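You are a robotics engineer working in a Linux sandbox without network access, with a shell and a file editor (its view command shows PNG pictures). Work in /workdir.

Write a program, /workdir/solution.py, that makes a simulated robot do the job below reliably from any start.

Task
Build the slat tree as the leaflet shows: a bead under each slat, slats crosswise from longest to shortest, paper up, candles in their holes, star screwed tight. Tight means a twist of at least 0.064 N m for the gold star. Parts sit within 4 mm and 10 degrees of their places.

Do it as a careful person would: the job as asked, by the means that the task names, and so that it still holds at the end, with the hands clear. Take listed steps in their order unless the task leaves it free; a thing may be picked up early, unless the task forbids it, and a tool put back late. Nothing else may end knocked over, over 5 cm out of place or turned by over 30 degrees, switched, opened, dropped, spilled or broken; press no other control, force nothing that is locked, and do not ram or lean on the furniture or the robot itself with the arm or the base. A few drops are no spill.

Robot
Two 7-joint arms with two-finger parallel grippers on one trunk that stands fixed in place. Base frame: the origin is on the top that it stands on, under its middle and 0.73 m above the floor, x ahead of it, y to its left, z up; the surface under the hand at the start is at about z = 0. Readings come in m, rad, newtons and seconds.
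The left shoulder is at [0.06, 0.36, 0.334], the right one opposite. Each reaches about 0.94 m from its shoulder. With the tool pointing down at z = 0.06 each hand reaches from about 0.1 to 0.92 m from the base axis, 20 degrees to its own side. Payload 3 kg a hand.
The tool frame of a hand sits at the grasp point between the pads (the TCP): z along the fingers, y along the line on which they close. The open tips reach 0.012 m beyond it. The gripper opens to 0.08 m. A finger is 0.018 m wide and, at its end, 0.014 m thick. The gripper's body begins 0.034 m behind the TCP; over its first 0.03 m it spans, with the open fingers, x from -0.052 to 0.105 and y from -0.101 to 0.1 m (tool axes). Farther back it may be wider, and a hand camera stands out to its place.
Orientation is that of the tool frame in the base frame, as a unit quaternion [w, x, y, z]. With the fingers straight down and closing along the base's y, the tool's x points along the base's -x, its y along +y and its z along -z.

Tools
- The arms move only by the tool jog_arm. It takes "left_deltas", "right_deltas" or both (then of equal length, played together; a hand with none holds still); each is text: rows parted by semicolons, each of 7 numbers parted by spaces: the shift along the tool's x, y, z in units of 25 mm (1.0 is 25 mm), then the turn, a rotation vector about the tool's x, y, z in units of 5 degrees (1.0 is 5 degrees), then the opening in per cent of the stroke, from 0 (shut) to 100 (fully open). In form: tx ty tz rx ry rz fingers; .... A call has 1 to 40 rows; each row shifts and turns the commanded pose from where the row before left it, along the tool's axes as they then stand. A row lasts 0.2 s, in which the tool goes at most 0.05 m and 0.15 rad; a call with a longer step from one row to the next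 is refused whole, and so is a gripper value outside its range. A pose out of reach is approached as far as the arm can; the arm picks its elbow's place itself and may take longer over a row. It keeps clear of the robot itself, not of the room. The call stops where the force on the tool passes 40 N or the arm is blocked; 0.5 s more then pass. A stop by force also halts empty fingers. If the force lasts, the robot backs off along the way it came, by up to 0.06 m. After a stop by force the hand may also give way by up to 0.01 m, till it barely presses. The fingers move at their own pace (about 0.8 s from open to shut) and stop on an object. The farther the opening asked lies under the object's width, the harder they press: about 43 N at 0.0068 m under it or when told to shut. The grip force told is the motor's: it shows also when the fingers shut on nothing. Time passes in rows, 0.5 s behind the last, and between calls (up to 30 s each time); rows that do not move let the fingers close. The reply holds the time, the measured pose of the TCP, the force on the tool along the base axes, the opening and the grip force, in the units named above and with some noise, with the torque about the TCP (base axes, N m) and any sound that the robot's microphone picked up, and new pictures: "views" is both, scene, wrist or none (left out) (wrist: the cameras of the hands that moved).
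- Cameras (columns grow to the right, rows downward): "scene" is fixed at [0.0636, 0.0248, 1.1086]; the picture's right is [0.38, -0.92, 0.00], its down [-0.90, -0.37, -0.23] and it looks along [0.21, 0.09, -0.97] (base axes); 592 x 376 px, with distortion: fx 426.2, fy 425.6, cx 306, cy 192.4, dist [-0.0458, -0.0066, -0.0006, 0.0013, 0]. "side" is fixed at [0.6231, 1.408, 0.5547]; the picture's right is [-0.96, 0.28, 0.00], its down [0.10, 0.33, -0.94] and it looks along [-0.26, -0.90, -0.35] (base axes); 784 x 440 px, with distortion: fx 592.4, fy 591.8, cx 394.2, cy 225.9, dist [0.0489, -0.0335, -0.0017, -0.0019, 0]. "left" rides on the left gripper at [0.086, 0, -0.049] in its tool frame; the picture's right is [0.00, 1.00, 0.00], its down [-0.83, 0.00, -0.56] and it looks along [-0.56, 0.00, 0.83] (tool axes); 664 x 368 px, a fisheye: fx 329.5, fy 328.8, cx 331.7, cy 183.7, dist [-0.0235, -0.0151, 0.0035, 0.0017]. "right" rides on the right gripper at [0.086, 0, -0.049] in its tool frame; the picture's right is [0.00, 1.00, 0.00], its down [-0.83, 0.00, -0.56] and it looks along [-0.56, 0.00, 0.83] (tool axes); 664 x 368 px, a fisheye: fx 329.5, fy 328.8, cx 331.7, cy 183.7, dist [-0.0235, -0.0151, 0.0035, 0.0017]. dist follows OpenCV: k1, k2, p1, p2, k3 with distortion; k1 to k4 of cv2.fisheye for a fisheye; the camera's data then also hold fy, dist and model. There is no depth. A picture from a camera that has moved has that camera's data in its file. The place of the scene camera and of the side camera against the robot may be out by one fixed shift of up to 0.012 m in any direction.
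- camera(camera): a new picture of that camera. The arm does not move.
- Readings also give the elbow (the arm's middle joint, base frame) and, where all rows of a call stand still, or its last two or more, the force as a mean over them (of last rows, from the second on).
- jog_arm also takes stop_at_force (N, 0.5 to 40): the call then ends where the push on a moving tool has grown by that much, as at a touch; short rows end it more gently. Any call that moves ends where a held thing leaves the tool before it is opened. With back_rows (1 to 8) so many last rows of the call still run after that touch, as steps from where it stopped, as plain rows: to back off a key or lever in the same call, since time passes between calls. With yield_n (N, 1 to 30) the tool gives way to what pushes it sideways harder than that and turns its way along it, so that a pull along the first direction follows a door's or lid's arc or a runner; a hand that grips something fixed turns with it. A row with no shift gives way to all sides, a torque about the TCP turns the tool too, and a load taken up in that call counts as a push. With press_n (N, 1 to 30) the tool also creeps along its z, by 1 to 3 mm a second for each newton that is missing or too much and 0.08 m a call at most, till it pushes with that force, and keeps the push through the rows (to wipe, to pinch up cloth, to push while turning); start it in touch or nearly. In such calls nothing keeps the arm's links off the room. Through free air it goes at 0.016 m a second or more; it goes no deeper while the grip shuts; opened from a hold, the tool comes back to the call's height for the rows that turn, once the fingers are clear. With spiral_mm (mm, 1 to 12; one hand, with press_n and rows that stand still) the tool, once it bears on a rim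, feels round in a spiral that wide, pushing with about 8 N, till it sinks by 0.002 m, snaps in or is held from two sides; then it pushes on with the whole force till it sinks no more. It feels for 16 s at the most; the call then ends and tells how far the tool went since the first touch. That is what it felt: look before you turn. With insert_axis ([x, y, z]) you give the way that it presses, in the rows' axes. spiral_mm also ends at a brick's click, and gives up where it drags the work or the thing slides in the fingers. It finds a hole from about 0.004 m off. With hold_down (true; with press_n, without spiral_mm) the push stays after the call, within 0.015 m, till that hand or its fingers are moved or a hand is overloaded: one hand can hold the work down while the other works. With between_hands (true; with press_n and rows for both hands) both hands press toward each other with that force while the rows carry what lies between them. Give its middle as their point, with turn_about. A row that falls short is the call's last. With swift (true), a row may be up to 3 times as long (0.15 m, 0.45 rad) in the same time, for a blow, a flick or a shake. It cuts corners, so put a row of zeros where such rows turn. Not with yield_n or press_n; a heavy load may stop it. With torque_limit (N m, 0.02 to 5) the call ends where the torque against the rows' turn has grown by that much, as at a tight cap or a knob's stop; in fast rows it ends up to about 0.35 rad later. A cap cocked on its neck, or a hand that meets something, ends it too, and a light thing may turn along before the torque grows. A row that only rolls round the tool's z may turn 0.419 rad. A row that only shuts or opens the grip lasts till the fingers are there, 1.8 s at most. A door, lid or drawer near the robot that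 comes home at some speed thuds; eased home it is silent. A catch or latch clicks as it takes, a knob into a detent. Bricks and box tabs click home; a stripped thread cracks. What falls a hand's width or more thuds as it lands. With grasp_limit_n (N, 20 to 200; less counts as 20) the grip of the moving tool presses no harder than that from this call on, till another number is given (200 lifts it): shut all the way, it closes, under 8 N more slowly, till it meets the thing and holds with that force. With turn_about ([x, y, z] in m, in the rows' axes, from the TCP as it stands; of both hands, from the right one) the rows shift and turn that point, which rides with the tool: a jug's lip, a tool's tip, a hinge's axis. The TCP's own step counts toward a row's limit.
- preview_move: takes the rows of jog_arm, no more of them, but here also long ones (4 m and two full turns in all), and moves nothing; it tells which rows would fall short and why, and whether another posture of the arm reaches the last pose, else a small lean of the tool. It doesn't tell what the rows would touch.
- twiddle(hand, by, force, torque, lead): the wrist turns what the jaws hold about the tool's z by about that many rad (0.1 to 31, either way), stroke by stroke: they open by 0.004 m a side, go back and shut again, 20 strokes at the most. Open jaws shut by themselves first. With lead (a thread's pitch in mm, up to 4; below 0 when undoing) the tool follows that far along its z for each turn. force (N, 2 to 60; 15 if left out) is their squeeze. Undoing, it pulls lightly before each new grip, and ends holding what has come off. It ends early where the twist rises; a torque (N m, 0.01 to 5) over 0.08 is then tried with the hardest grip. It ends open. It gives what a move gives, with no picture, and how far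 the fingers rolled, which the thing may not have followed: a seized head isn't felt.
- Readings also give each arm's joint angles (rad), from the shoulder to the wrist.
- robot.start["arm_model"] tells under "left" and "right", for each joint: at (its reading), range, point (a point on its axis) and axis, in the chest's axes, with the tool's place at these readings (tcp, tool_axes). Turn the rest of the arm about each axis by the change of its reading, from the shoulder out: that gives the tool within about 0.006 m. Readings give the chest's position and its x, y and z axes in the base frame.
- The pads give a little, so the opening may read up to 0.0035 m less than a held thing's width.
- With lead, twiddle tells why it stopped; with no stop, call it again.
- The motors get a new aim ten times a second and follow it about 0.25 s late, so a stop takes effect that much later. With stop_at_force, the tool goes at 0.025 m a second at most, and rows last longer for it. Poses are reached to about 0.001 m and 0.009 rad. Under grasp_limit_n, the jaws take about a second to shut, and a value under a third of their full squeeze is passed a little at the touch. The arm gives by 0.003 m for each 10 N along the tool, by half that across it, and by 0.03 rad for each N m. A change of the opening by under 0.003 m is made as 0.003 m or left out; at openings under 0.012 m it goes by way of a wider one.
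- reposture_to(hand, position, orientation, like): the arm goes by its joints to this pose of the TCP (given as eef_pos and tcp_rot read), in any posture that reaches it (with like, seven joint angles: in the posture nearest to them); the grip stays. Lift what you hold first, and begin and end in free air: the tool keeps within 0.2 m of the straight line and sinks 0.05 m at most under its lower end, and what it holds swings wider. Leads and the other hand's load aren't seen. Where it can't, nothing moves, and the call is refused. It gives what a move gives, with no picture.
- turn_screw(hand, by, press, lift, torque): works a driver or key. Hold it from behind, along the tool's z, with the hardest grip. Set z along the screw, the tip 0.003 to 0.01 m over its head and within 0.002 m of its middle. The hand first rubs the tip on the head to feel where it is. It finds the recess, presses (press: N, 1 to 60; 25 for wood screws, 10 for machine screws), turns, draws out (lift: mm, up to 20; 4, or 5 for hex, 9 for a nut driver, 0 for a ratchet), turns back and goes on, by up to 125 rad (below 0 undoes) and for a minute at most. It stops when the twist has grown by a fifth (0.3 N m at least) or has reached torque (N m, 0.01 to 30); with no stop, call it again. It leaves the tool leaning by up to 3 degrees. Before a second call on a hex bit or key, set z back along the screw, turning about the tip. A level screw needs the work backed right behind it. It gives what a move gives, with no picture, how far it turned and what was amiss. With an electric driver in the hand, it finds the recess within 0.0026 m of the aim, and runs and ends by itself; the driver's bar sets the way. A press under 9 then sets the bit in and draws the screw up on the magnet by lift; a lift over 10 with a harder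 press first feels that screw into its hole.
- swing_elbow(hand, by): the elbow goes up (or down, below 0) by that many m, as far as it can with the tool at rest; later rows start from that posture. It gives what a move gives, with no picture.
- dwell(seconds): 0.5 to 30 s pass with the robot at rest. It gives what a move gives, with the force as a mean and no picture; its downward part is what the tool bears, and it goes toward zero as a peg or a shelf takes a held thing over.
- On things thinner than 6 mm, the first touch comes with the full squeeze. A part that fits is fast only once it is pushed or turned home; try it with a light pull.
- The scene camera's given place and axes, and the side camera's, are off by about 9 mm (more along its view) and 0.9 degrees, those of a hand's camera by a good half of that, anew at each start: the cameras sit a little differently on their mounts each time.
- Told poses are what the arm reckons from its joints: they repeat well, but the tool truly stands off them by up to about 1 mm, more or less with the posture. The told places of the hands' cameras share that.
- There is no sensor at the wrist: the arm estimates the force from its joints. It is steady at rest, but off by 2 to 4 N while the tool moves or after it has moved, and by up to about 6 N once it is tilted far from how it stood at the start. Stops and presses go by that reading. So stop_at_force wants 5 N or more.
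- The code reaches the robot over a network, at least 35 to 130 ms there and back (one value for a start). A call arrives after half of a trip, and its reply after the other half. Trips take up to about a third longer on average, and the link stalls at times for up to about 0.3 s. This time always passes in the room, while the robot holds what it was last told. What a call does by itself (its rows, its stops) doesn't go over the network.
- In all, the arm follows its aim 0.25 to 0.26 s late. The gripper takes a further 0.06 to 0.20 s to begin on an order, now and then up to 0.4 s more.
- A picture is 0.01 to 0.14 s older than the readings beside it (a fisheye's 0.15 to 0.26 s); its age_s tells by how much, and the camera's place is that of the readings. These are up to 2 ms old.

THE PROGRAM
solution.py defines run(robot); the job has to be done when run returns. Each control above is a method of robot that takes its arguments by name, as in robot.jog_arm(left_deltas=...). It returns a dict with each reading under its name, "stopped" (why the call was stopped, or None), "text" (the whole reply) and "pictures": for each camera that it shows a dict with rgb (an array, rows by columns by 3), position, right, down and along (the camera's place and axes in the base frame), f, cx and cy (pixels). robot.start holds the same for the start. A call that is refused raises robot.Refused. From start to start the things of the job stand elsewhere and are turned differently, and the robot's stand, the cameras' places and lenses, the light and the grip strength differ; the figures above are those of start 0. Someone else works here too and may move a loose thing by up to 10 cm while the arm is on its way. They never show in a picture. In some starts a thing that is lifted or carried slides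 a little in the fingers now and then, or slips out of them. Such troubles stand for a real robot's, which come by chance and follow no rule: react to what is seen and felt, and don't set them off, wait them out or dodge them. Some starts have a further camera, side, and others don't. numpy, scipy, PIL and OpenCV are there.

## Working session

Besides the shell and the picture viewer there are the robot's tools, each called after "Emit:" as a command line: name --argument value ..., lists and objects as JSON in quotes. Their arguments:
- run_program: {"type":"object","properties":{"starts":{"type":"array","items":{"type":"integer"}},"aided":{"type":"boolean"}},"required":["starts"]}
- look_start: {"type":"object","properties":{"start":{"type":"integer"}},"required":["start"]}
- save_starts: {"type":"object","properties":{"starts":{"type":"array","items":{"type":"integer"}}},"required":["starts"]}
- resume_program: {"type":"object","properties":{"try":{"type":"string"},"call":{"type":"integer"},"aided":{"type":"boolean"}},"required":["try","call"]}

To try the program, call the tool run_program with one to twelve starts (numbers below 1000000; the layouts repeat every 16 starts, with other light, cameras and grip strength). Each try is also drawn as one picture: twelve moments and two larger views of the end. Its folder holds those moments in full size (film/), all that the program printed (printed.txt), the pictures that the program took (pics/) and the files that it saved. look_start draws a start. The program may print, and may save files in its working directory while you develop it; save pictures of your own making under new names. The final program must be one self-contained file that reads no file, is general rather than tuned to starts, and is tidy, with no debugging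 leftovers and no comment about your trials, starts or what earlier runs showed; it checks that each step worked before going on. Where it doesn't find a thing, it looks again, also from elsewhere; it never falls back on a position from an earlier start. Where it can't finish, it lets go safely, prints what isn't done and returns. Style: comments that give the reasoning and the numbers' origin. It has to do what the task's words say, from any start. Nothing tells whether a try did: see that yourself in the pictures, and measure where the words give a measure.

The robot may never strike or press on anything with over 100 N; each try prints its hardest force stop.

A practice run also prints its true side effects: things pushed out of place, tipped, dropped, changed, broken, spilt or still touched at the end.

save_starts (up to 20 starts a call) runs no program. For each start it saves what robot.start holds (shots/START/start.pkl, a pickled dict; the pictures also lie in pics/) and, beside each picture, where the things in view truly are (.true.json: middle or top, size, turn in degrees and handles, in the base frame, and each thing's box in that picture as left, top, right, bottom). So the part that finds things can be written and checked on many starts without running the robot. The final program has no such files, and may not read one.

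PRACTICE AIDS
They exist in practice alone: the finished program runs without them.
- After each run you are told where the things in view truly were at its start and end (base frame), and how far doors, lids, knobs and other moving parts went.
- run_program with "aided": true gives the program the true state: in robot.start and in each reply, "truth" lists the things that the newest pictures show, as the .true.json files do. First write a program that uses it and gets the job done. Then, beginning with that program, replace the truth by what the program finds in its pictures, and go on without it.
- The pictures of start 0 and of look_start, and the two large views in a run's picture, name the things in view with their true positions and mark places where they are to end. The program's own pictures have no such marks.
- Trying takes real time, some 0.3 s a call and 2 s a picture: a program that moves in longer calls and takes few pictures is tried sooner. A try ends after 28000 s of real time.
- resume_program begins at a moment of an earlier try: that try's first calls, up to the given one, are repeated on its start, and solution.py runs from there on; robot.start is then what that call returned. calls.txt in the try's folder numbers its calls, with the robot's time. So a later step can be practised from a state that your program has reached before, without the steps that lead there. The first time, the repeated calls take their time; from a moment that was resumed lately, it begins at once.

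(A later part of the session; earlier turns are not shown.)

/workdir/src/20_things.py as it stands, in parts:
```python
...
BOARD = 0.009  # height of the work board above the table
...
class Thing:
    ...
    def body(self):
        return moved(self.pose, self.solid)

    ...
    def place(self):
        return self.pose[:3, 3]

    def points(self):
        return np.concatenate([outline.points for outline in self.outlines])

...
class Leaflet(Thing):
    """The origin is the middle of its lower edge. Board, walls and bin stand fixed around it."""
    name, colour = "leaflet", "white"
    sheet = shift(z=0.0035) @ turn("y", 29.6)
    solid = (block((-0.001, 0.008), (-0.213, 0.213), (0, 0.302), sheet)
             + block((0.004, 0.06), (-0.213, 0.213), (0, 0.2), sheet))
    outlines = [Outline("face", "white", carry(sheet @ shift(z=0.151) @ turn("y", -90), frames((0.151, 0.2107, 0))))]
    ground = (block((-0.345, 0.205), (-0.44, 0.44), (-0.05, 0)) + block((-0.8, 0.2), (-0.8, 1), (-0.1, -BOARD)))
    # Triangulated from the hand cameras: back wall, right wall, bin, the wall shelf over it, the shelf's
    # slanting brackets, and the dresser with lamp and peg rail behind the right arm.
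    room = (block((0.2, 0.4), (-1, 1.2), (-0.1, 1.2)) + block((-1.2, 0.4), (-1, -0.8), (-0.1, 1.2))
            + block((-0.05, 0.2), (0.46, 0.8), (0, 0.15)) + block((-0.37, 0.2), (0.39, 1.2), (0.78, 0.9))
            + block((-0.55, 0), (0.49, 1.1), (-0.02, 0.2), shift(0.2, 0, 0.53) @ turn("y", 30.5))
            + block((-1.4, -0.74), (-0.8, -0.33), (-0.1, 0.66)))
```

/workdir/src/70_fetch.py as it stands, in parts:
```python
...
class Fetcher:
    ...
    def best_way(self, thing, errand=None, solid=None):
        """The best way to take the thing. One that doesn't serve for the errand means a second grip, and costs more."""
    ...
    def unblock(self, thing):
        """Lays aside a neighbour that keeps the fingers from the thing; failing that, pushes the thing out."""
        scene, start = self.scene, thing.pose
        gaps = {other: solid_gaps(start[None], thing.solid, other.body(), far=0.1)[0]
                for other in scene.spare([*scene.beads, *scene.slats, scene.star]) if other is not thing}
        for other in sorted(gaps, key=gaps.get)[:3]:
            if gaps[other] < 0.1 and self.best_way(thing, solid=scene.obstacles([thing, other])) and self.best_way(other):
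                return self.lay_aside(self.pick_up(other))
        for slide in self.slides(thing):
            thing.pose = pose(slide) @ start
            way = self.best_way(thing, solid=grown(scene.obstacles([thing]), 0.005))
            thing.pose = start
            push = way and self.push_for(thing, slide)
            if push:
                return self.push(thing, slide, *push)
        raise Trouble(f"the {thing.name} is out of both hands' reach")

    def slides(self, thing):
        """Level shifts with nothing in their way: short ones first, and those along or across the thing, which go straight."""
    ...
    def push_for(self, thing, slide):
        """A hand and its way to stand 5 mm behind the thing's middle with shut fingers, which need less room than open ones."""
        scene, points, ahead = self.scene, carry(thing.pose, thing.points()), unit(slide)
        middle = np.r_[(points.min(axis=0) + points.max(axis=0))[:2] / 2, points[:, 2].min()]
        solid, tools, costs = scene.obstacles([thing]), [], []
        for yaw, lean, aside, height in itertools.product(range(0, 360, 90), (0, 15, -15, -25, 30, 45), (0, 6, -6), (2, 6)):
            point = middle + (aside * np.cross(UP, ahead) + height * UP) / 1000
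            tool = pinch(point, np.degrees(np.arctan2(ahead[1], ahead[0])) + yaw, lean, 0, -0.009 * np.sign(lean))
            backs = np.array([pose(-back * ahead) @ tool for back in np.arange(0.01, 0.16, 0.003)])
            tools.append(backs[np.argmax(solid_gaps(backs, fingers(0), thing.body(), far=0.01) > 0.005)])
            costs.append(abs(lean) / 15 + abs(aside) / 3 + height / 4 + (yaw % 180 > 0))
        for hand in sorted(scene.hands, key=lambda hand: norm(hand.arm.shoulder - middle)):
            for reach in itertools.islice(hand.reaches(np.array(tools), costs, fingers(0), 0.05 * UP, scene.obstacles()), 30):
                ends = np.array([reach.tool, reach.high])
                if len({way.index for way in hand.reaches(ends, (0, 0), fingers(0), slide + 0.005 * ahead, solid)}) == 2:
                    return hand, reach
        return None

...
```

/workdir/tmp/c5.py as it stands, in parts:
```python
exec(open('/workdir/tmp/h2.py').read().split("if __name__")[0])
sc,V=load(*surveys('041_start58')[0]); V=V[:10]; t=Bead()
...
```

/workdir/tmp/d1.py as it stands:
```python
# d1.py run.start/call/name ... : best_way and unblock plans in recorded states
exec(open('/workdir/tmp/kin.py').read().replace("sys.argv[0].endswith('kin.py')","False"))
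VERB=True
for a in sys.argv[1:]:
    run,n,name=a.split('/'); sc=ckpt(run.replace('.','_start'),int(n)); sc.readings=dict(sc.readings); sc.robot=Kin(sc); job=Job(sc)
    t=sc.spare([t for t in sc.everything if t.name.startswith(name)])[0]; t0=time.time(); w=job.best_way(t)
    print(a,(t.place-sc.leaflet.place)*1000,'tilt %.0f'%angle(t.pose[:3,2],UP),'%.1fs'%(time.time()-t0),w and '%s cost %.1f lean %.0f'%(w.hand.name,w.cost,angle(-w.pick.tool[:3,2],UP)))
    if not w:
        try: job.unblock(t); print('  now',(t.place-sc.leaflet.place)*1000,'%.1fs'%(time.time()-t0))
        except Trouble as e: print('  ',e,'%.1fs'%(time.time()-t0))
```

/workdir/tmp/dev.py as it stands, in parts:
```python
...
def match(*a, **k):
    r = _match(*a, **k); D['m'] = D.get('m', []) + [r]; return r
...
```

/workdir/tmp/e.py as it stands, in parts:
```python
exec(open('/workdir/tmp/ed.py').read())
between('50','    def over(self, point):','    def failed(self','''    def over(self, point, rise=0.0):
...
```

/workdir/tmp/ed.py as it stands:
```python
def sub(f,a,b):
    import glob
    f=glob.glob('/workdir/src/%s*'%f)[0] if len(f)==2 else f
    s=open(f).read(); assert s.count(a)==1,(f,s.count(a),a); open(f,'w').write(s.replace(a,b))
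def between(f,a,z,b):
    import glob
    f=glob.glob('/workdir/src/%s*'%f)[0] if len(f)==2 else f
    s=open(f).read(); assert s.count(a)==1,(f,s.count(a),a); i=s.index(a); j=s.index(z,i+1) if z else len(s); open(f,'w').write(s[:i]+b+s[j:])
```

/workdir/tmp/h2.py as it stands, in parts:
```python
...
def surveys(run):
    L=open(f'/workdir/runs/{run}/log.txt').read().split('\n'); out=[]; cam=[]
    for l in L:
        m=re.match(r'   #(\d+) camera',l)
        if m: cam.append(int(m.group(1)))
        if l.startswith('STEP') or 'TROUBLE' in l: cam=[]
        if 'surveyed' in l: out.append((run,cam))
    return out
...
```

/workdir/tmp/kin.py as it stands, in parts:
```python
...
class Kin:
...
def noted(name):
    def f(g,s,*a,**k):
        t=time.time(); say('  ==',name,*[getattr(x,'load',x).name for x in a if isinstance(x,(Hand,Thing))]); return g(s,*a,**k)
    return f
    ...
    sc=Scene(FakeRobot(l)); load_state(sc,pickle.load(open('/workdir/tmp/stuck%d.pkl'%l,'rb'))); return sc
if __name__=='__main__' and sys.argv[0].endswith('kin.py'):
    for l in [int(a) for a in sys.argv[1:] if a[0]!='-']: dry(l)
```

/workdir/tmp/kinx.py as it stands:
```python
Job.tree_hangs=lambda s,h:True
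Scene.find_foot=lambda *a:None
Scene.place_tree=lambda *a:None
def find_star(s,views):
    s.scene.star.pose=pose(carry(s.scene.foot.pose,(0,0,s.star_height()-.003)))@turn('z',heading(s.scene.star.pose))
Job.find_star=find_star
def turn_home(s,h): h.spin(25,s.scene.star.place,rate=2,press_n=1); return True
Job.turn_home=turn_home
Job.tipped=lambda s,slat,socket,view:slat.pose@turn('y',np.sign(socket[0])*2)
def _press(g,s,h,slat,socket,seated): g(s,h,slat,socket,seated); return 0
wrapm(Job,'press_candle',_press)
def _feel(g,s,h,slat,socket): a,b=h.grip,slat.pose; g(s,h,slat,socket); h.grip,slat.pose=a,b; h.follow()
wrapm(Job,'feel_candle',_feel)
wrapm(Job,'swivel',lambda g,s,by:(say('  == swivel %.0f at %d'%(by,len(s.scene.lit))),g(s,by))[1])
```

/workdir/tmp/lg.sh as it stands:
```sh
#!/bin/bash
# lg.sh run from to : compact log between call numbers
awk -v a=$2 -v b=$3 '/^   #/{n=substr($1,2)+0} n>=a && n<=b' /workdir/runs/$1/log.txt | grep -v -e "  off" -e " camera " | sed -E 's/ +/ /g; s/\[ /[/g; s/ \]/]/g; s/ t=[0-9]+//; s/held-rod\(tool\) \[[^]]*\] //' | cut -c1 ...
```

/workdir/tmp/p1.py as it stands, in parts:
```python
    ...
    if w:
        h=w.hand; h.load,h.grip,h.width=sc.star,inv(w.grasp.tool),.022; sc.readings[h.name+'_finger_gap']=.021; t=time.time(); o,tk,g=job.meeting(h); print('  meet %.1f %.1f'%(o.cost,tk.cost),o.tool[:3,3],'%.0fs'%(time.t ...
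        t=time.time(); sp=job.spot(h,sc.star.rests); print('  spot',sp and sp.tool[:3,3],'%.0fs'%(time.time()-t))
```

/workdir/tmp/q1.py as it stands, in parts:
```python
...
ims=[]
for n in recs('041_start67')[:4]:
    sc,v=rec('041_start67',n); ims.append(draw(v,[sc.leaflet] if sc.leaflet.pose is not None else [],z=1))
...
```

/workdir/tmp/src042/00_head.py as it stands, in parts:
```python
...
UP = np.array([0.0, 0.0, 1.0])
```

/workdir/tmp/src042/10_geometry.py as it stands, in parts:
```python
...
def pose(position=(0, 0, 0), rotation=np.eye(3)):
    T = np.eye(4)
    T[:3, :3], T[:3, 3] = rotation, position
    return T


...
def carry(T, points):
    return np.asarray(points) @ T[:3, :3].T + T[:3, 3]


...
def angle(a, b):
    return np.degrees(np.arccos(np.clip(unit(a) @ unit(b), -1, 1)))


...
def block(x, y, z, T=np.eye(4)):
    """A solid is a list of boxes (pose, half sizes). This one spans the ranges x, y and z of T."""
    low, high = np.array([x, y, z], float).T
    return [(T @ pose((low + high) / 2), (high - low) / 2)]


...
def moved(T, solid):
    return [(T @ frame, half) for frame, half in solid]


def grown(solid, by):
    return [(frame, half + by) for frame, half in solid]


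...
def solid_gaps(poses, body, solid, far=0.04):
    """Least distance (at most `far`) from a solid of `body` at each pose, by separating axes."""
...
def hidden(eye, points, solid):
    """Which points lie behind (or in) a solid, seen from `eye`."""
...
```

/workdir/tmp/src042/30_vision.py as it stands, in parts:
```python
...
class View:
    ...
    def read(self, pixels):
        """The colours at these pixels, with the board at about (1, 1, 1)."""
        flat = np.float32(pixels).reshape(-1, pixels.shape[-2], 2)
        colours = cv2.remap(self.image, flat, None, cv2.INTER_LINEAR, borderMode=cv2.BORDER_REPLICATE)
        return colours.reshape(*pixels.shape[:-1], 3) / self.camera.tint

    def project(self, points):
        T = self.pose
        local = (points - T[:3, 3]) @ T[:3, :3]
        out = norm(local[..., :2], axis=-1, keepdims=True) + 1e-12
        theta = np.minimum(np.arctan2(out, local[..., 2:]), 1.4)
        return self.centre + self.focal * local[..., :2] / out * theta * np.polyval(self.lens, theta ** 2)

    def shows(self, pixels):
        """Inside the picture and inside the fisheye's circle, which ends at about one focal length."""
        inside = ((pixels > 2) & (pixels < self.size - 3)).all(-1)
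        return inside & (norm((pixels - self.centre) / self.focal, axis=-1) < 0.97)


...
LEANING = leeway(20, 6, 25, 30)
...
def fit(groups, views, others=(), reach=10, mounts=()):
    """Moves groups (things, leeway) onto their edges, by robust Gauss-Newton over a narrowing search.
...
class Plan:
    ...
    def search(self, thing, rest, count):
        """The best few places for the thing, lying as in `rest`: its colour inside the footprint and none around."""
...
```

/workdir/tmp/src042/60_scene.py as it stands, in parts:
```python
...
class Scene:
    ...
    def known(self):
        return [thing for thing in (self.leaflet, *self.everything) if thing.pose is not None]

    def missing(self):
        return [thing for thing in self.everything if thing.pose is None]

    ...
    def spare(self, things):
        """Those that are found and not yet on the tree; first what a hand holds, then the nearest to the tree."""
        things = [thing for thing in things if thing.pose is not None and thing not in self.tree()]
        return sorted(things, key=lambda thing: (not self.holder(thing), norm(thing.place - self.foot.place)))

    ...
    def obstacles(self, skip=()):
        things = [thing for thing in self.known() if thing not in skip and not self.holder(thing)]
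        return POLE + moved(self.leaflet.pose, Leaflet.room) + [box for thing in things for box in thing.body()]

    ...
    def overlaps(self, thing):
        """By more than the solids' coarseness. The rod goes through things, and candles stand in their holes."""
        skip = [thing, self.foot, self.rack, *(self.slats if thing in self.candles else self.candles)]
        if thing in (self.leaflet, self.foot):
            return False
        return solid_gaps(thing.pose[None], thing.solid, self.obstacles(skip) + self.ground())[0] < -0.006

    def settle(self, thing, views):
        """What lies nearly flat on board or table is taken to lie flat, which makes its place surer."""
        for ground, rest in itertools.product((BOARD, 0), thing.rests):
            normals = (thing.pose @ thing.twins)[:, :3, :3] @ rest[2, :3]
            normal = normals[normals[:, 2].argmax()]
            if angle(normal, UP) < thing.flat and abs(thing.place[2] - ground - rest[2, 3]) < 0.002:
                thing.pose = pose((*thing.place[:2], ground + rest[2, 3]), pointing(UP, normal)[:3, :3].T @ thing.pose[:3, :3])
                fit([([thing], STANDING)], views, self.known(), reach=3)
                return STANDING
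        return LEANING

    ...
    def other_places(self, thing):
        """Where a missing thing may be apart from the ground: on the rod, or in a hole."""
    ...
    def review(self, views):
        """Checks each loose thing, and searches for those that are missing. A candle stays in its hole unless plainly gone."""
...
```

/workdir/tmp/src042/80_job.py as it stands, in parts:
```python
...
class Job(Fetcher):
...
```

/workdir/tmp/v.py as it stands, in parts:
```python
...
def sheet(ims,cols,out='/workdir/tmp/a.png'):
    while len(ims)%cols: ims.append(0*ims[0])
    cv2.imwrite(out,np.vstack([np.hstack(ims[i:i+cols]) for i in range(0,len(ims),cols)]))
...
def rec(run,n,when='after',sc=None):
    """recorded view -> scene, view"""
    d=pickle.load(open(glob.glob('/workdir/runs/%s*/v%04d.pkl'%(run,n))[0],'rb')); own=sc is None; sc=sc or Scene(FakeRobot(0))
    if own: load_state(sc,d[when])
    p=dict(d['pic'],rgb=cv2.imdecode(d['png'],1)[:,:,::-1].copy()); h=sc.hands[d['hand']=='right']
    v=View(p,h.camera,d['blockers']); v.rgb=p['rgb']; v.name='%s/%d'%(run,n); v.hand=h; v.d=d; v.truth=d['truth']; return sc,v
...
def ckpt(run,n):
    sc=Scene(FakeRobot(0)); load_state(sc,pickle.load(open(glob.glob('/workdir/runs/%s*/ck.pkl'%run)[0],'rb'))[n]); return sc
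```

```bash
cd /workdir && sed -i "s/\*\[getattr(x,'load',x).name for x in a if isinstance(x,(Hand,Thing))\]/*[getattr(getattr(x,'load',x),'name','') for x in a if isinstance(x,(Hand,Thing))]/" tmp/kin.py && cat > tmp/d2.py <<'EOF'
exec(open('/workdir/tmp/kin.py').read().replace("sys.argv[0].endswith('kin.py')","False"))
sc=ckpt('041_start50',98); sc.readings=dict(sc.readings); sc.robot=Kin(sc); job=Job(sc)
t=sc.spare(sc.beads)[0]; start=t.pose
for slide in job.slides(t):
    t0=time.time(); p=job.push_for(t,slide); t1=time.time(); t.pose=pose(slide)@start; w=job.best_way(t,solid=grown(sc.obstacles([t]),.005)); t.pose=start
    print(slide*1000,p and (p[0].name,round(p[1].cost,1)),w and round(w.cost,1),'%.1f %.1f'%(t1-t0,time.time()-t1))
EOF
export OMP_NUM_THREADS=1; (python tmp/d1.py 041.56/674/candle > tmp/o1.txt 2>&1 &); python tmp/d2.py; cat tmp/o1.txt; cat tmp/h2.py | head -40
```

```text
[-0.49 30.    0.  ] ('right', np.float64(7.7)) None 0.4 1.5
[-30.    -0.49   0.  ] None 15.9 0.3 0.3
[  0.49 -30.     0.  ] None 18.6 0.3 1.1
[-0.99 59.99  0.  ] None None 0.6 1.5
[-59.99  -0.99   0.  ] None 16.5 0.3 1.4
[  0.99 -59.99   0.  ] None 17.3 0.3 1.1
[-1.65 99.99  0.  ] None 16.3 0.6 1.0
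[-15.43  25.73   0.  ] None None 0.3 1.5
[-26.22  14.57   0.  ] None None 0.3 1.6
[-25.73 -15.43   0.  ] None 14.8 0.2 1.1
[-14.57 -26.22   0.  ] None 14.4 0.2 1.2
[-30.85  51.46   0.  ] None 15.9 0.3 1.1
[-52.45  29.14   0.  ] None None 0.3 1.7
[-51.46 -30.85   0.  ] None 13.9 0.3 1.4
[-29.14 -52.45   0.  ] None None 0.3 1.8
[ -2.47 149.98   0.  ] None 15.2 0.7 0.3
[-51.42  85.77   0.  ] None 16.7 0.3 1.4
[-85.77 -51.42   0.  ] None 15.1 0.2 0.7
[-77.13 128.65   0.  ] None 14.5 0.2 1.1
[-128.65  -77.13    0.  ] None 16.3 0.2 0.4
041.56/674/candle [-317.   -290.5     4.39] tilt 89 0.1s None
  == push candle 
  now [-357.63 -246.35    4.39] 2.0s
# surveys: true shares and false-positive levels
exec(open('/workdir/tmp/v.py').read())
import re,multiprocessing as mp
def surveys(run):
    L=open(f'/workdir/runs/{run}/log.txt').read().split('\n'); out=[]; cam=[]
    for l in L:
        m=re.match(r'   #(\d+) camera',l)
        if m: cam.append(int(m.group(1)))
        if l.startswith('STEP') or 'TROUBLE' in l: cam=[]
        if 'surveyed' in l: out.append((run,cam))
    return out
def load(run,ns):
    sc,v=rec(run,ns[-1],'after'); return sc,[rec(run,n,sc=sc)[1] for n in ns]
def one(c):
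    run,ns=c; sc,V=load(run,ns); V=V[-8:] if ns[0]>20 else V[:10]; T={}; F={}
    for t in sc.spare(sc.everything[1:]):
        if not sc.holder(t):
            p=t.pose; fit([([t],UPRIGHT)],V,sc.known()); T.setdefault(t.name.split()[-1],[]).append(match([t],V,sc.known()).share); t.pose=p
    for t in (Bead(),Candle(),Star(),Slat(.08)):
        best=(0,0,0)
        for t.pose in sc.search(t,V):
            fit([([t],LEANING)],V,sc.known()); m=match([t],V,sc.known())
            if m.seen>.5 and m.whole and not sc.overlaps(t) and m.share>best[0]: best=(m.share,m.seen,(t.place*1000).round())
        F[t.name.split()[-1]]=best
    return '%s/%d '%(run[4:],ns[-1])+' '.join('%s %.2f'%(k[:4],min(x)) for k,x in T.items())+' | FP '+' '.join('%s %.2f%s'%(k[:4],x[0],'/%.1f%s'%x[1:] if x[0]>.55 else '') for k,x in F.items())
if __name__=='__main__':
    runs=sys.argv[1:] or sorted(f.split('/')[-1] for f in glob.glob('/workdir/runs/041_start*'))
    C=[c for r in runs for c in surveys(r)[:2] if c[1]]
    with mp.Pool(2) as p: print('\n'.join(p.map(one,C,chunksize=1)))
```

```bash
cd /workdir && cat > tmp/e1.py <<'EOF'
exec(open('/workdir/tmp/ed.py').read())
sub('70','''        for yaw, lean, aside, height in itertools.product(range(0, 360, 90), (0, 15, -15, -25, 30, 45), (0, 6, -6), (2, 6)):
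''','''        leans = (0, 7, -7, 15, -15, -25, 30, 45)
        for yaw, lean, aside, height in itertools.product(range(0, 360, 90), leans, (0, 6, -6), (2, 6)):  # degrees, mm
''')
sub('70','''            thing.pose = pose(slide) @ start
            way = self.best_way(thing, solid=grown(scene.obstacles([thing]), 0.005))
            thing.pose = start
            push = way and self.push_for(thing, slide)
            if push:
                return self.push(thing, slide, *push)
''','''            push = self.push_for(thing, slide)
            thing.pose = pose(slide) @ start
            helps = push and self.best_way(thing, solid=grown(scene.obstacles([thing]), 0.004))
            thing.pose = start
            if helps:
                return self.push(thing, slide, *push)
''')
between('60','''    def settle(self, thing, views):''','''                thing.pose = pose((*thing.place[:2]''','''    def propped(self, thing):
        """Whether it touches a neighbour or the board's edge, and so may lean."""
        x, y, _ = carry(inv(self.leaflet.pose) @ thing.pose, thing.points()).T
        inward = np.minimum(x - Leaflet.board[0][0], Leaflet.board[1][1] - np.abs(y))
        on_edge = inward.min() < 0.005 and inward.max() > -0.005
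        return on_edge or solid_gaps(thing.pose[None], thing.solid, self.obstacles([thing]))[0] < 0.002

    def settle(self, thing, views):
        """What lies nearly flat on board or table is taken to lie flat, which makes its place surer."""
        nearly = 1 if self.propped(thing) else 3
        for ground, rest in itertools.product((BOARD, 0), thing.rests):
            normals = (thing.pose @ thing.twins)[:, :3, :3] @ rest[2, :3]
            normal = normals[normals[:, 2].argmax()]
            if angle(normal, UP) < nearly * thing.flat and abs(thing.place[2] - ground - rest[2, 3]) < 0.001 * (1 + nearly):
''')
sub('20','''    ground = (block((-0.345, 0.205), (-0.44, 0.44), (-0.05, 0)) + block((-0.8, 0.2), (-0.8, 1), (-0.1, -BOARD)))
''','''    board = (-0.345, 0.205), (-0.44, 0.44)
    ground = block(*board, (-0.05, 0)) + block((-0.8, 0.2), (-0.8, 1), (-0.1, -BOARD))
''')
EOF
python tmp/e1.py && cat > tmp/h4.py <<'EOF'
# h4.py run.start/k : redo the k-th survey's review offline from its 'before' state
exec(open('/workdir/tmp/h2.py').read().replace("__name__=='__main__'","False"))
def redo(a):
    run,k=a.split('/'); run=run.replace('.','_start'); ns=surveys(run)[int(k)][1]
    sc,v=rec(run,ns[-1],'before'); V=[rec(run,n,sc=sc)[1] for n in ns]; t0=time.time()
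    try: sc.review(V)
    except Trouble as e: return a+' '+str(e)
    out='%s views %d..%d (%d) %.0fs stack %d lit %d missing %s'%(a,ns[0],ns[-1],len(ns),time.time()-t0,len(sc.stack),len(sc.lit),[t.name for t in sc.missing()])
    for t in sc.spare(sc.everything[2:]): out+='\n   %s %s tilt %.0f %.2f'%(t.name,(t.place*1000).round(),angle(t.pose[:3,2],UP),match([t],V,sc.known()).share)
    return out
if __name__=='__main__':
    with mp.Pool(2) as p: print('\n'.join(p.map(redo,sys.argv[1:],chunksize=1)))
EOF
export OMP_NUM_THREADS=1; python tmp/h4.py 041.48/2 041.54/3 041.54/4 041.56/5 041.57/2 041.50/5 041.67/3 2>&1 | cut -c1-150
```

```text
041.48/2 views 473..497 (8) 4s stack 12 lit 3 missing ['candle']
   candle [402. -99.  10.] tilt 1 0.80
   candle [ 402. -141.    9.] tilt 1 0.83
   star [ 510. -123.   22.] tilt 96 0.97
041.54/3 views 624..649 (8) 5s stack 12 lit 5 missing ['candle']
   star [471. -53.  25.] tilt 96 0.94
041.54/4 views 654..679 (8) 4s stack 12 lit 5 missing ['candle']
   star [471. -53.  25.] tilt 96 0.94
041.56/5 views 650..674 (8) 3s stack 12 lit 3 missing []
   star [150. 137.  23.] tilt 107 0.96
   candle [162. -12.  14.] tilt 90 0.83
   candle [351. -50.  11.] tilt 1 0.77
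   candle [352. -92.  11.] tilt 1 0.80
041.57/2 views 189..242 (16) 18s stack 3 lit 0 missing ['200 mm slat', 'candle']
   candle [404. 119.  10.] tilt 1 0.63
   bead [177. 235.  14.] tilt 37 0.95
   bead [175. 152.  13.] tilt 32 0.79
   candle [404.  35.  11.] tilt 1 0.81
   80 mm slat [505. 500.  15.] tilt 0 0.89
   bead [201.  68.  17.] tilt 5 0.89
   candle [404.  -7.  10.] tilt 1 0.82
   170 mm slat [144. 524.   6.] tilt 0 0.96
   candle [404. -48.  11.] tilt 1 0.85
   star [173.  -6.  11.] tilt 90 0.92
   140 mm slat [324. 648.  15.] tilt 0 0.98
   candle [404. -91.  10.] tilt 1 0.85
   bead [ 426. -143.   17.] tilt 0 0.98
   110 mm slat [ 327. -171.   14.] tilt 16 0.94
041.50/5 views 463..516 (16) 8s stack 9 lit 0 missing ['110 mm slat']
   candle [403.  18.  12.] tilt 2 0.78
   candle [404. -24.  11.] tilt 1 0.76
   candle [404. -65.  12.] tilt 1 0.82
   candle [ 404. -107.   12.] tilt 1 0.75
   80 mm slat [529. 426.  15.] tilt 0 0.93
   candle [ 404. -150.   12.] tilt 1 0.78
   bead [ 451. -177.   17.] tilt 0 0.95
   candle [ 404. -191.   12.] tilt 1 0.83
   star [ 247. -259.   24.] tilt 102 0.90
041.67/3 views 448..508 (16) 10s stack 9 lit 0 missing ['110 mm slat', 'bead']
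   candle [ 404. -181.   11.] tilt 2 0.84
   star [ 221. -163.   23.] tilt 96 0.92
   candle [ 403. -223.   10.] tilt 2 0.85
   candle [ 403. -264.   11.] tilt 1 0.84
   candle [ 402. -306.   11.] tilt 2 0.86
   80 mm slat [514. 269.  15.] tilt 0 0.97
   candle [ 402. -347.   11.] tilt 1 0.83
   candle [ 402. -388.   12.] tilt 1 0.84
```

```bash
cd /workdir && cat > tmp/h5.py <<'EOF'
# h5.py run.start/k : truth things not explained by the redone review; crops of them
exec(open('/workdir/tmp/h2.py').read().replace("__name__=='__main__'","False"))
ims=[]
for a in sys.argv[1:]:
    run,k=a.split('/'); run=run.replace('.','_start'); ns=surveys(run)[int(k)][1]
    sc,v=rec(run,ns[-1],'before'); V=[rec(run,n,sc=sc)[1] for n in ns]; sc.review(V)
    T={(x['name'],tuple(x['centre'])):x for v in V for x in v.truth or []}
    for (n,c),x in T.items():
        if min(norm(carry(t.pose,(0,0,.0245*isinstance(t,Candle)))-c) for t in sc.known())>.006:
            print(a,n,c,'tilt',x['tilt'],'yaw',x['yaw'])
            good=[(norm(v.pose[:3,3]-c),v) for v in V if v.shows(v.project(np.array([c])))[0] and not hidden(v.pose[:3,3],np.array([c]),v.blockers)[0]]
            for d,v in sorted(good,key=lambda g:g[0])[:6]+[(0,V[0])]*max(0,6-len(good)):
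                p=v.project(np.array(c)); im=cv2.resize(cv2.getRectSubPix(v.rgb[:,:,::-1].copy(),(100,80),tuple(map(float,p))),None,fx=3,fy=3,interpolation=cv2.INTER_CUBIC)
                cv2.putText(im,v.name[4:],(3,14),0,.5,(0,255,255)); ims.append(im)
sheet(ims,6)
EOF
export OMP_NUM_THREADS=1; python tmp/h5.py 041.48/2 041.54/3 041.57/2 041.50/5 041.67/3 2>&1 | cut -c1-150
```

```text
041.48/2 wooden peg candle (0.459, 0.235, 0.015) tilt 90 yaw 89.0
041.57/2 extra long tree slat (0.358, 0.28, 0.208) tilt 15 yaw 0.0
041.57/2 wooden peg candle (0.404, 0.078, 0.034) tilt 0 yaw -90.0
041.50/5 short tree slat (0.529, -0.093, 0.024) tilt 90 yaw -87.0
041.67/3 red spacer bead (0.543, -0.287, 0.017) tilt 0 yaw 101.0
041.67/3 short tree slat (0.611, -0.473, 0.011) tilt 20 yaw 0.0
```

View /workdir/tmp/a.png

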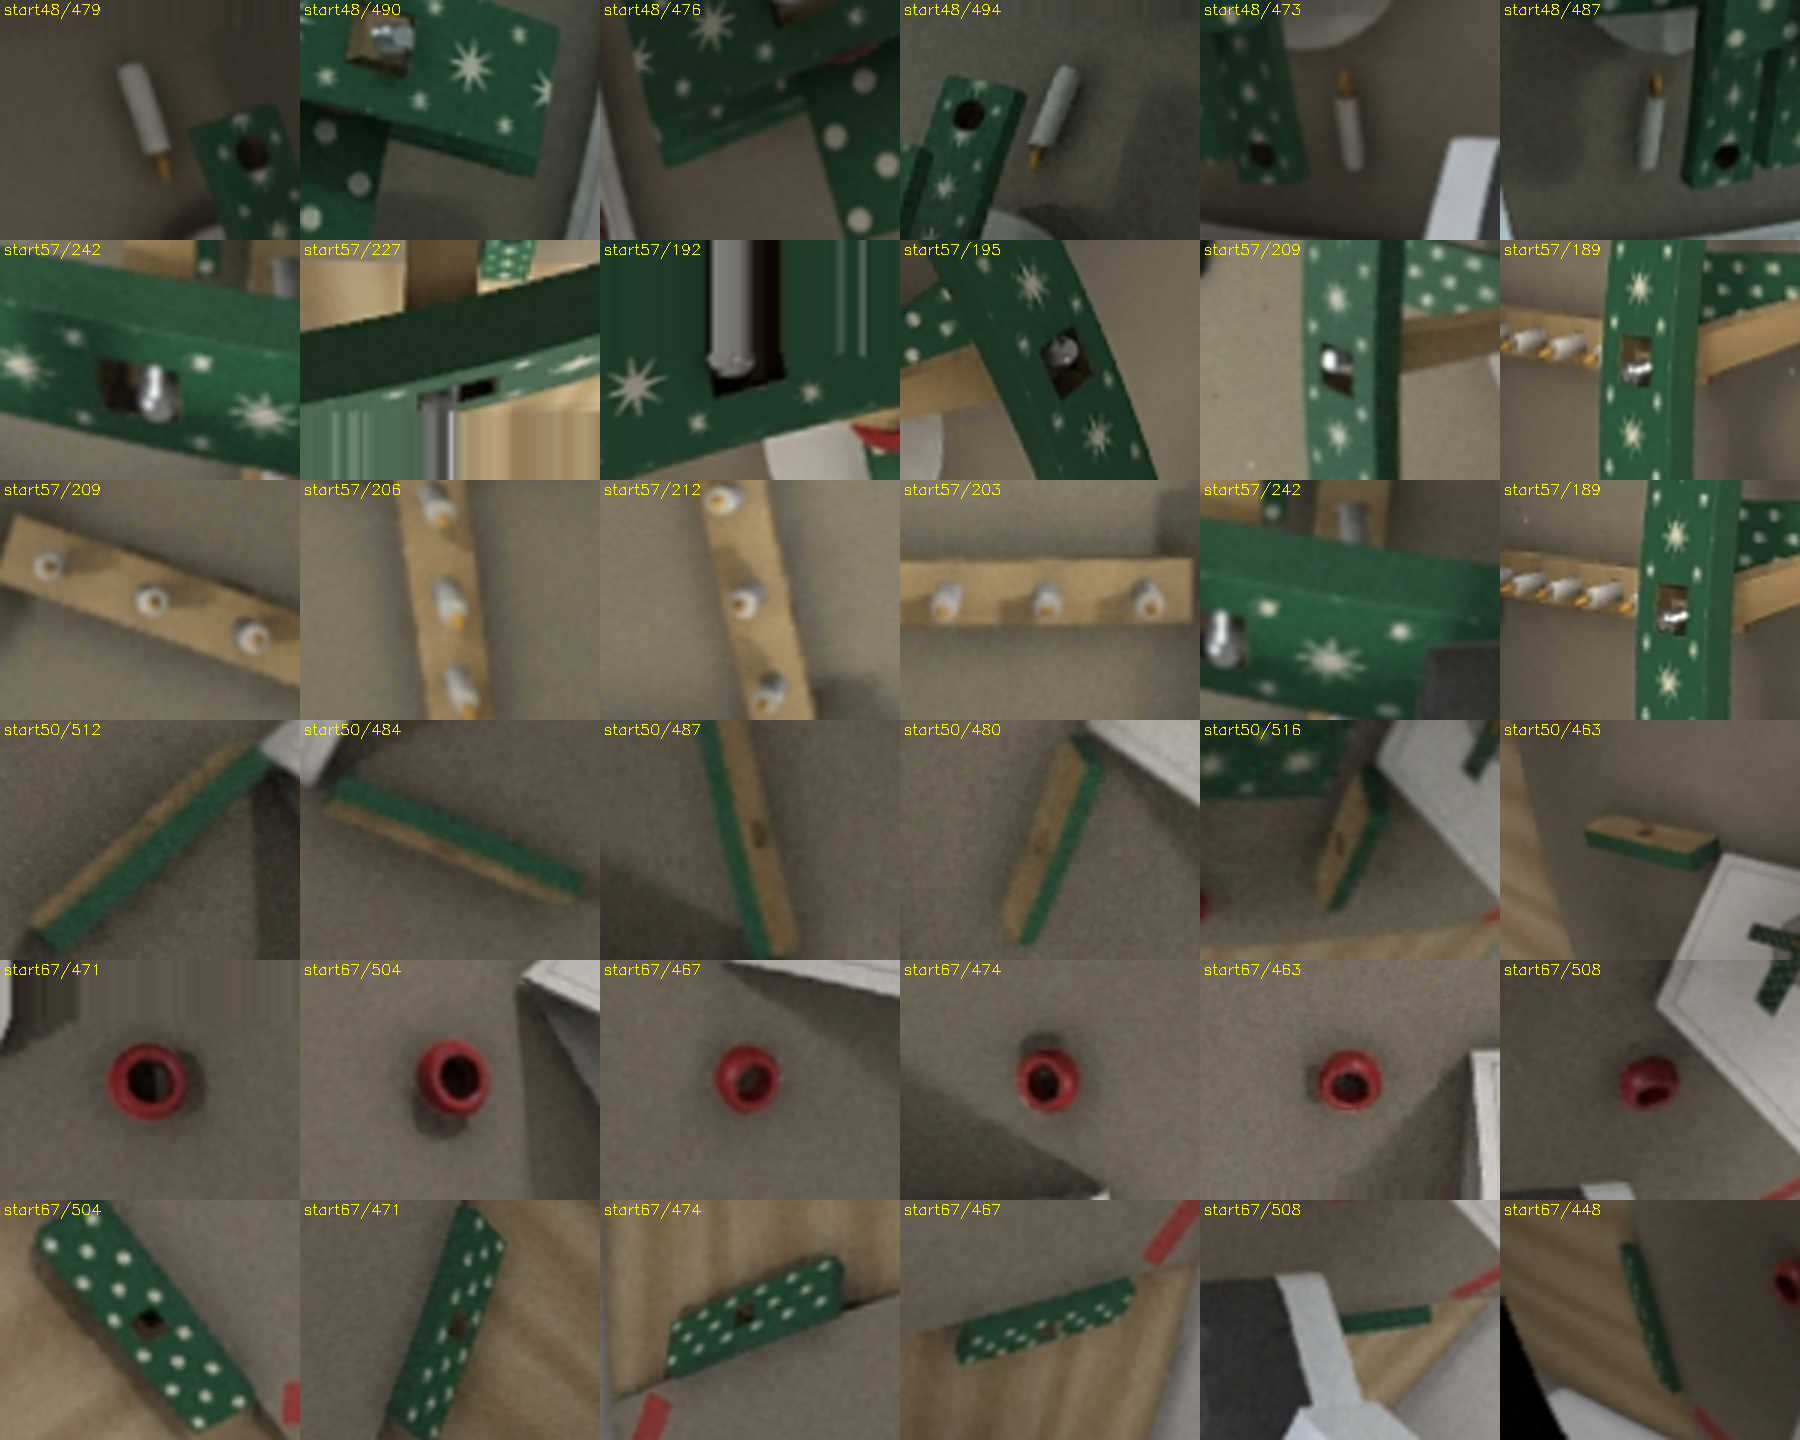

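```bash
cd /workdir && cat > tmp/h6.py <<'EOF'
# h6.py run.start/k/name : candidates for a missing thing
exec(open('/workdir/tmp/h2.py').read().replace("__name__=='__main__'","False"))
for a in sys.argv[1:]:
    run,k,name=a.split('/'); run=run.replace('.','_start'); ns=surveys(run)[int(k)][1]
    sc,v=rec(run,ns[-1],'before'); V=[rec(run,n,sc=sc)[1] for n in ns]; sc.review(V)
    t=([t for t in sc.missing() if t.name.startswith(name)]+[None])[0]; print(a,t and t.name)
    if not t: continue
    for seed in list(sc.other_places(t))[:3]+list(sc.search(t,V)):
        t.pose=seed; fit([([t],LEANING)],V,sc.known()); m=match([t],V,sc.known())
        print('  ',(seed[:3,3]*1000).round(),'->',(t.place*1000).round(),'tilt %.0f share %.2f seen %.1f'%(angle(t.pose[:3,2],UP),m.share,m.seen),m.whole,sc.overlaps(t)); t.pose=None
EOF
export OMP_NUM_THREADS=1; (python tmp/h6.py 041.48/2/candle 041.57/2/candle > tmp/o1.txt 2>&1 &); python tmp/h6.py 041.67/3/bead 041.67/3/110; sleep 5; cat tmp/o1.txt
```

```text
041.67/3/bead bead
   [ 698. -424.   16.] -> [ 701. -426.   12.] tilt 50 share 0.48 seen 3.0 True True
   [ 218. -436.   16.] -> [ 216. -441.   10.] tilt 54 share 0.48 seen 8.8 True True
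   [ 208. -419.   16.] -> [ 205. -424.   13.] tilt 50 share 0.49 seen 9.0 True True
   [ 682. -439.   16.] -> [ 690. -440.   11.] tilt 52 share 0.67 seen 3.5 False True
   [205. 384.  16.] -> [206. 385.  13.] tilt 60 share 0.51 seen 5.2 True False
   [220. 399.  16.] -> [219. 400.  10.] tilt 50 share 0.54 seen 5.7 True True
   [ 535. -289.   24.] -> [ 541. -288.   18.] tilt 62 share 0.60 seen 3.1 False True
   [695. 371.  24.] -> [700. 384.  15.] tilt 135 share 0.45 seen 3.7 True True
   [ 690. -426.   24.] -> [ 700. -425.   14.] tilt 55 share 0.61 seen 3.0 True True
   [ 210. -421.   24.] -> [ 205. -424.   14.] tilt 127 share 0.51 seen 9.0 True True
   [210. 381.  24.] -> [206. 384.  14.] tilt 124 share 0.44 seen 5.2 True False
   [ 220. -439.   24.] -> [ 217. -440.   10.] tilt 125 share 0.48 seen 8.8 True True
041.67/3/110 110 mm slat
   [359. -19. 174.] -> [357. -21. 165.] tilt 13 share 0.10 seen 2.2 True True
   [359. -19. 186.] -> [363. -38. 176.] tilt 12 share 0.07 seen 2.5 True False
   [359. -19. 198.] -> [362. -21. 197.] tilt 3 share 0.03 seen 3.9 True False
   [ 610. -471.   15.] -> [ 610. -473.   12.] tilt 20 share 0.88 seen 5.6 True True
   [ 588. -471.   15.] -> [ 603. -473.   12.] tilt 21 share 0.61 seen 5.6 True True
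   [ 632. -471.   15.] -> [ 640. -473.   12.] tilt 21 share 0.62 seen 5.3 True True
   [ 565. -471.   15.] -> [ 581. -473.   12.] tilt 21 share 0.61 seen 5.5 True True
   [ 652. -469.   15.] -> [ 651. -473.   12.] tilt 20 share 0.41 seen 5.1 True True
   [ 672. -471.   15.] -> [ 677. -473.   12.] tilt 21 share 0.25 seen 4.6 True True
   [ 605. -461.   24.] -> [ 608. -462.   27.] tilt 87 share 0.57 seen 5.4 False False
   [505. 261.  24.] -> [495. 279.  24.] tilt 84 share 0.37 seen 4.0 False True
   [512. 284.  24.] -> [507. 285.  13.] tilt 95 share 0.35 seen 3.5 False True
   [525. 266.  24.] -> [527. 258.  13.] tilt 91 share 0.44 seen 3.1 False True
   [492. 279.  24.] -> [495. 279.  24.] tilt 85 share 0.37 seen 4.0 False True
   [518. 244.  24.] -> [520. 244.  24.] tilt 85 share 0.37 seen 3.5 False True
041.48/2/candle candle
   [ 403. -140.    9.] -> [ 402. -138.   12.] tilt 2 share 0.81 seen 2.3 True True
   [403. -98.   9.] -> [401. -98.  11.] tilt 3 share 0.74 seen 1.5 True True
   [403. -56.   9.] -> [417. -64.  10.] tilt 25 share 0.16 seen 4.1 True False
   [ 123. -318.   14.] -> [ 126. -328.   15.] tilt 88 share 0.48 seen 1.2 True False
   [  95. -290.   14.] -> [  90. -289.   14.] tilt 92 share 0.56 seen 1.1 False False
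   [  62. -250.   14.] -> [  53. -253.   17.] tilt 90 share 0.51 seen 1.7 False False
   [  72. -285.   14.] -> [  74. -285.   15.] tilt 82 share 0.48 seen 1.9 True False
   [ 53. 462.  14.] -> [ 55. 454.  14.] tilt 92 share 0.57 seen 0.2 False False
   [ 80. 435.  14.] -> [ 86. 431.  14.] tilt 87 share 0.56 seen 0.4 False False
   [530.  27.  10.] -> [536.  26.   3.] tilt 4 share 0.28 seen 3.6 True True
   [ 70. 447.  10.] -> [ 62. 449.  10.] tilt 1 share 0.51 seen 0.6 False False
   [-45. 285.  10.] -> [-47. 283.   8.] tilt 2 share 0.16 seen 1.5 True False
   [530.  50.  10.] -> [535.  48.  10.] tilt 27 share 0.22 seen 3.8 True True
   [530. 432.  10.] -> [536. 438.   5.] tilt 7 share 0.26 seen 2.9 True True
   [530.  72.  10.] -> [531.  79.  13.] tilt 21 share 0.14 seen 3.3 True True
041.57/2/candle candle
   [405. -92.   9.] -> [404. -92.  12.] tilt 1 share 0.75 seen 2.3 True True
   [405. -50.   9.] -> [404. -52.  11.] tilt 4 share 0.69 seen 1.9 True True
   [405.  -8.  10.] -> [403.  -4.  10.] tilt 5 share 0.73 seen 2.6 True True
   [ 78. 429.  14.] -> [ 85. 427.  14.] tilt 87 share 0.40 seen 1.3 True False
   [ 60. 459.  14.] -> [ 53. 459.  15.] tilt 103 share 0.65 seen 1.0 False False
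   [ 57. 421.  14.] -> [ 48. 412.  14.] tilt 106 share 0.17 seen 1.0 True False
   [ 80. 461.  14.] -> [ 72. 453.  13.] tilt 96 share 0.58 seen 0.8 False False
   [ 40. 456.  14.] -> [ 44. 453.  13.] tilt 84 share 0.44 seen 1.8 True False
   [  55. -259.   14.] -> [  52. -260.   12.] tilt 101 share 0.36 seen 2.9 True False
   [530.  76.  10.] -> [536.  73.  10.] tilt 10 share 0.21 seen 5.4 True True
   [-45. 284.  10.] -> [-41. 290.   7.] tilt 16 share 0.24 seen 2.3 True False
   [530. 401.  10.] -> [535. 405.  13.] tilt 26 share 0.18 seen 6.8 True True
   [ 72. 446.  10.] -> [ 72. 445.   8.] tilt 17 share 0.41 seen 2.0 True False
   [530. 326.  10.] -> [534. 321.  10.] tilt 17 share 0.26 seen 4.0 True True
   [530. 369.  10.] -> [535. 371.  13.] tilt 20 share 0.16 seen 5.9 True True
```

```bash
cd /workdir && cat > tmp/d3.py <<'EOF'
exec(open('/workdir/tmp/h2.py').read().replace("__name__=='__main__'","False"))
run='041_start67'; ns=surveys(run)[3][1]
sc,v=rec(run,ns[-1],'before'); V=[rec(run,n,sc=sc)[1] for n in ns]; sc.review(V)
t=sc.slats[4]; t.pose=next(sc.search(t,V)); fit([([t],LEANING)],V,sc.known()); print(sc.leaflet.pose, t.pose)
for o in sc.known():
    if o is not t and solid_gaps(t.pose[None],t.solid,o.body())[0]<0: print(o.name,o.place)
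print([solid_gaps(t.pose[None],t.solid,[b])[0] for b in sc.ground()+moved(sc.leaflet.pose,Leaflet.room)])
EOF
python tmp/d3.py; tmp/lg.sh 041_start67 195 215 130 | head -30;  tmp/lg.sh 041_start57 165 186 170
```

```text
[[ 1.   -0.   -0.    0.53]
 [ 0.    1.   -0.   -0.08]
 [ 0.    0.    1.    0.01]
 [ 0.    0.    0.    1.  ]] [[ 1.    0.    0.    0.61]
 [-0.    0.94 -0.34 -0.47]
 [-0.    0.34  0.94  0.01]
 [ 0.    0.    0.    1.  ]]
[np.float64(-0.007999442941211268), np.float64(0.0010005570587797372), np.float64(0.04), np.float64(0.04), np.float64(0.04), np.float64(0.04), np.float64(0.04), np.float64(0.04)]
 #195 repo l [517.7 524.4 231.6] F [-0.4 1.3 0.9] Tz -0.05 gap 35.0 
 #196 repo l [-88.6 796.7 399.4] F [0.1 1.5 1.4] Tz 0.13 gap 35.0 
 #197 repo l [-240.2 740.2 419.7] F [1.6 2.5 0.9] Tz 0.05 gap 35.0 
 #198 repo r [449.1 -147.7 84.4] F [0.2 -0.2 1.6] Tz 0.16 gap 42.8 
 fit 110 mm slat True 0.94/0.80 [455.6 -185.6 16.4] h91.5 ERR [-0.4 0.4 1.4] tilt 0/0 yaw -0.5
 #201 jog_ r [450. -147.6 81.9] F [-1.2 1.5 0.] Tz -0.19 gap 42.8 
 #202 jog_ r [455.1 -146.4 22.9] F [-0.4 1.8 0.9] Tz -0.04 gap 42.8 stop_=10 
 #203 jog_ r [455. -146.5 22.8] F [-0.6 2. 0.7] Tz -0.04 gap 29.2 
 #204 jog_ r [449.3 -147.6 82.3] F [-0.5 1.9 -0.9] Tz -0.27 gap 29.2 
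 == lay_aside
 #205 repo r [400.6 -394.9 400.7] F [-0.2 1.7 -0.4] Tz -0.11 gap 29.2 
 #206 repo r [571.3 -470.7 73.4] F [-2.6 2. 0.7] Tz 0.06 gap 29.2 
 #207 jog_ r [570.5 -471.3 24.] F [-1.7 0.9 1.8] Tz 0.13 gap 29.2 stop_=6 
 #208 jog_ r [570.5 -471.3 24.] F [-1.8 0.9 1.8] Tz 0.13 gap 43.2 
 #209 jog_ r [571.4 -471.7 73.3] F [-2.7 1.1 -1.1] Tz -0.27 gap 43.2 
 way 200 mm slat 1.5s right cost 11.0 grasp 0.0 lean 0 yaw -87
 way 230 mm slat 1.1s right cost 3.6 grasp 0.0 lean 0 yaw -90
 #210 repo r [473.4 -448.7 200.4] F [-1.2 2.5 0.3] Tz -0.15 gap 43.2 
 #211 repo r [326.4 155. 310.8] F [-0.7 1.5 0.2] Tz -0.24 gap 43.2 
 #212 repo r [374.6 242.6 82.6] F [-0.3 1.2 1.6] Tz -0.09 gap 43.2 
 fit 230 mm slat True 0.95/0.65 [373.9 250.9 16.4] h89.8 ERR [-0.1 0.9 1.4] tilt 0/0 yaw -0.2
 #215 jog_ r [375. 241.7 82.8] F [-1.1 1.3 0.7] Tz -0.28 gap 43.2 
 fit 200 mm slat True 0.97/0.59 [239.4 577. 15.5] h83.5 ERR [0.4 -0. 0.5] tilt 2/0 yaw -0.5
 #166 jog_ l [240.2 587. 84.5] F [0.5 0.9 -0.2] Tz 0.16 gap 43.2 
 #167 jog_ l [241.1 587.9 24.5] F [0.1 0.9 0.3] Tz 0.14 gap 43.2 stop_=10 
 #168 jog_ l [241. 587.8 24.4] F [0.1 0.8 0.2] Tz 0.13 gap 29.3 
 #169 jog_ l [240.3 588.1 83.9] F [0.4 0.5 0.] Tz 0.01 gap 29.3 
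 #170 repo l [398.3 413.9 401.4] F [-0.1 0.6 -1.3] Tz 0.08 gap 29.3 
 #171 repo l [369.2 279.5 247.8] F [-0.2 1.2 0.8] Tz 0.10 gap 29.3 
 #172 jog_ l [370.3 234.6 248.2] F [-0.4 1.7 -0.1] Tz 0.02 gap 29.3 
 fit 200 mm slat True 0.71/0.37 0.83/0.32 [359. 234.5 237.5] h4.1 ERR [1. -0.5 1.5] tilt 15/2 yaw 3.1
 tree 1 0.88/0.25 [359.3 279.9 9.1] h0.8 tilt 0.02 grip [8.2 -0.2 13.3]
 #175 jog_ l [367.1 279.3 252.6] F [1.4 -0.8 -0.1] Tz 0.05 gap 29.3 
 #176 jog_ l [367.7 279.9 231.1] F [0.1 0.4 0.4] Tz 0.13 gap 29.3 stop_=6 STOP stopped in row 9 (left hand): the force on the tool changed by as much as was asked; the co
 #177 jog_ l [366.8 280.7 252.7] F [0.6 0.2 -1.1] Tz 0.08 gap 29.3 
 #178 jog_ l [365.1 235.7 253.9] F [-0.2 1.2 0.] Tz 0.06 gap 29.3 
 fit 200 mm slat True 0.83/0.32 [357.7 235.4 240.] h0.8 ERR [0.7 0.4 1.] tilt 1/16 yaw 2.8
 tree 1 0.86/0.27 [359. 280.1 9.1] h0.9 tilt 0.04 grip [7.4 -0. 13.8]
 #181 jog_ l [366.4 280.3 252.1] F [0.2 0.6 -0.7] Tz 0.10 gap 29.3 
 #182 jog_ l [366.3 280.4 223.6] F [-1.1 0.1 1.3] Tz 0.12 gap 29.3 stop_=6 STOP stopped in row 12 (left hand): the force on the tool changed by as much as was asked; the 
 #183 jog_ l [366.6 280.4 223.8] F [0.7 0. 0.] Tz 0.13 gap 43.2 
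 #184 jog_ l [365.1 235.5 253.9] F [0.1 0.3 -1.] Tz 0.10 gap 43.2 
 tree 1 0.67/0.37 [358.9 280.2 9.] h0.7 tilt 0.02 
 fit 200 mm slat False 0.28/0.37 [358.9 280.2 92.7] h0.7 ERR [0.9 0.2 -115.3] tilt 0/15 yaw 0.7
 TROUBLE the 200 mm slat didn't slide down to its place
```

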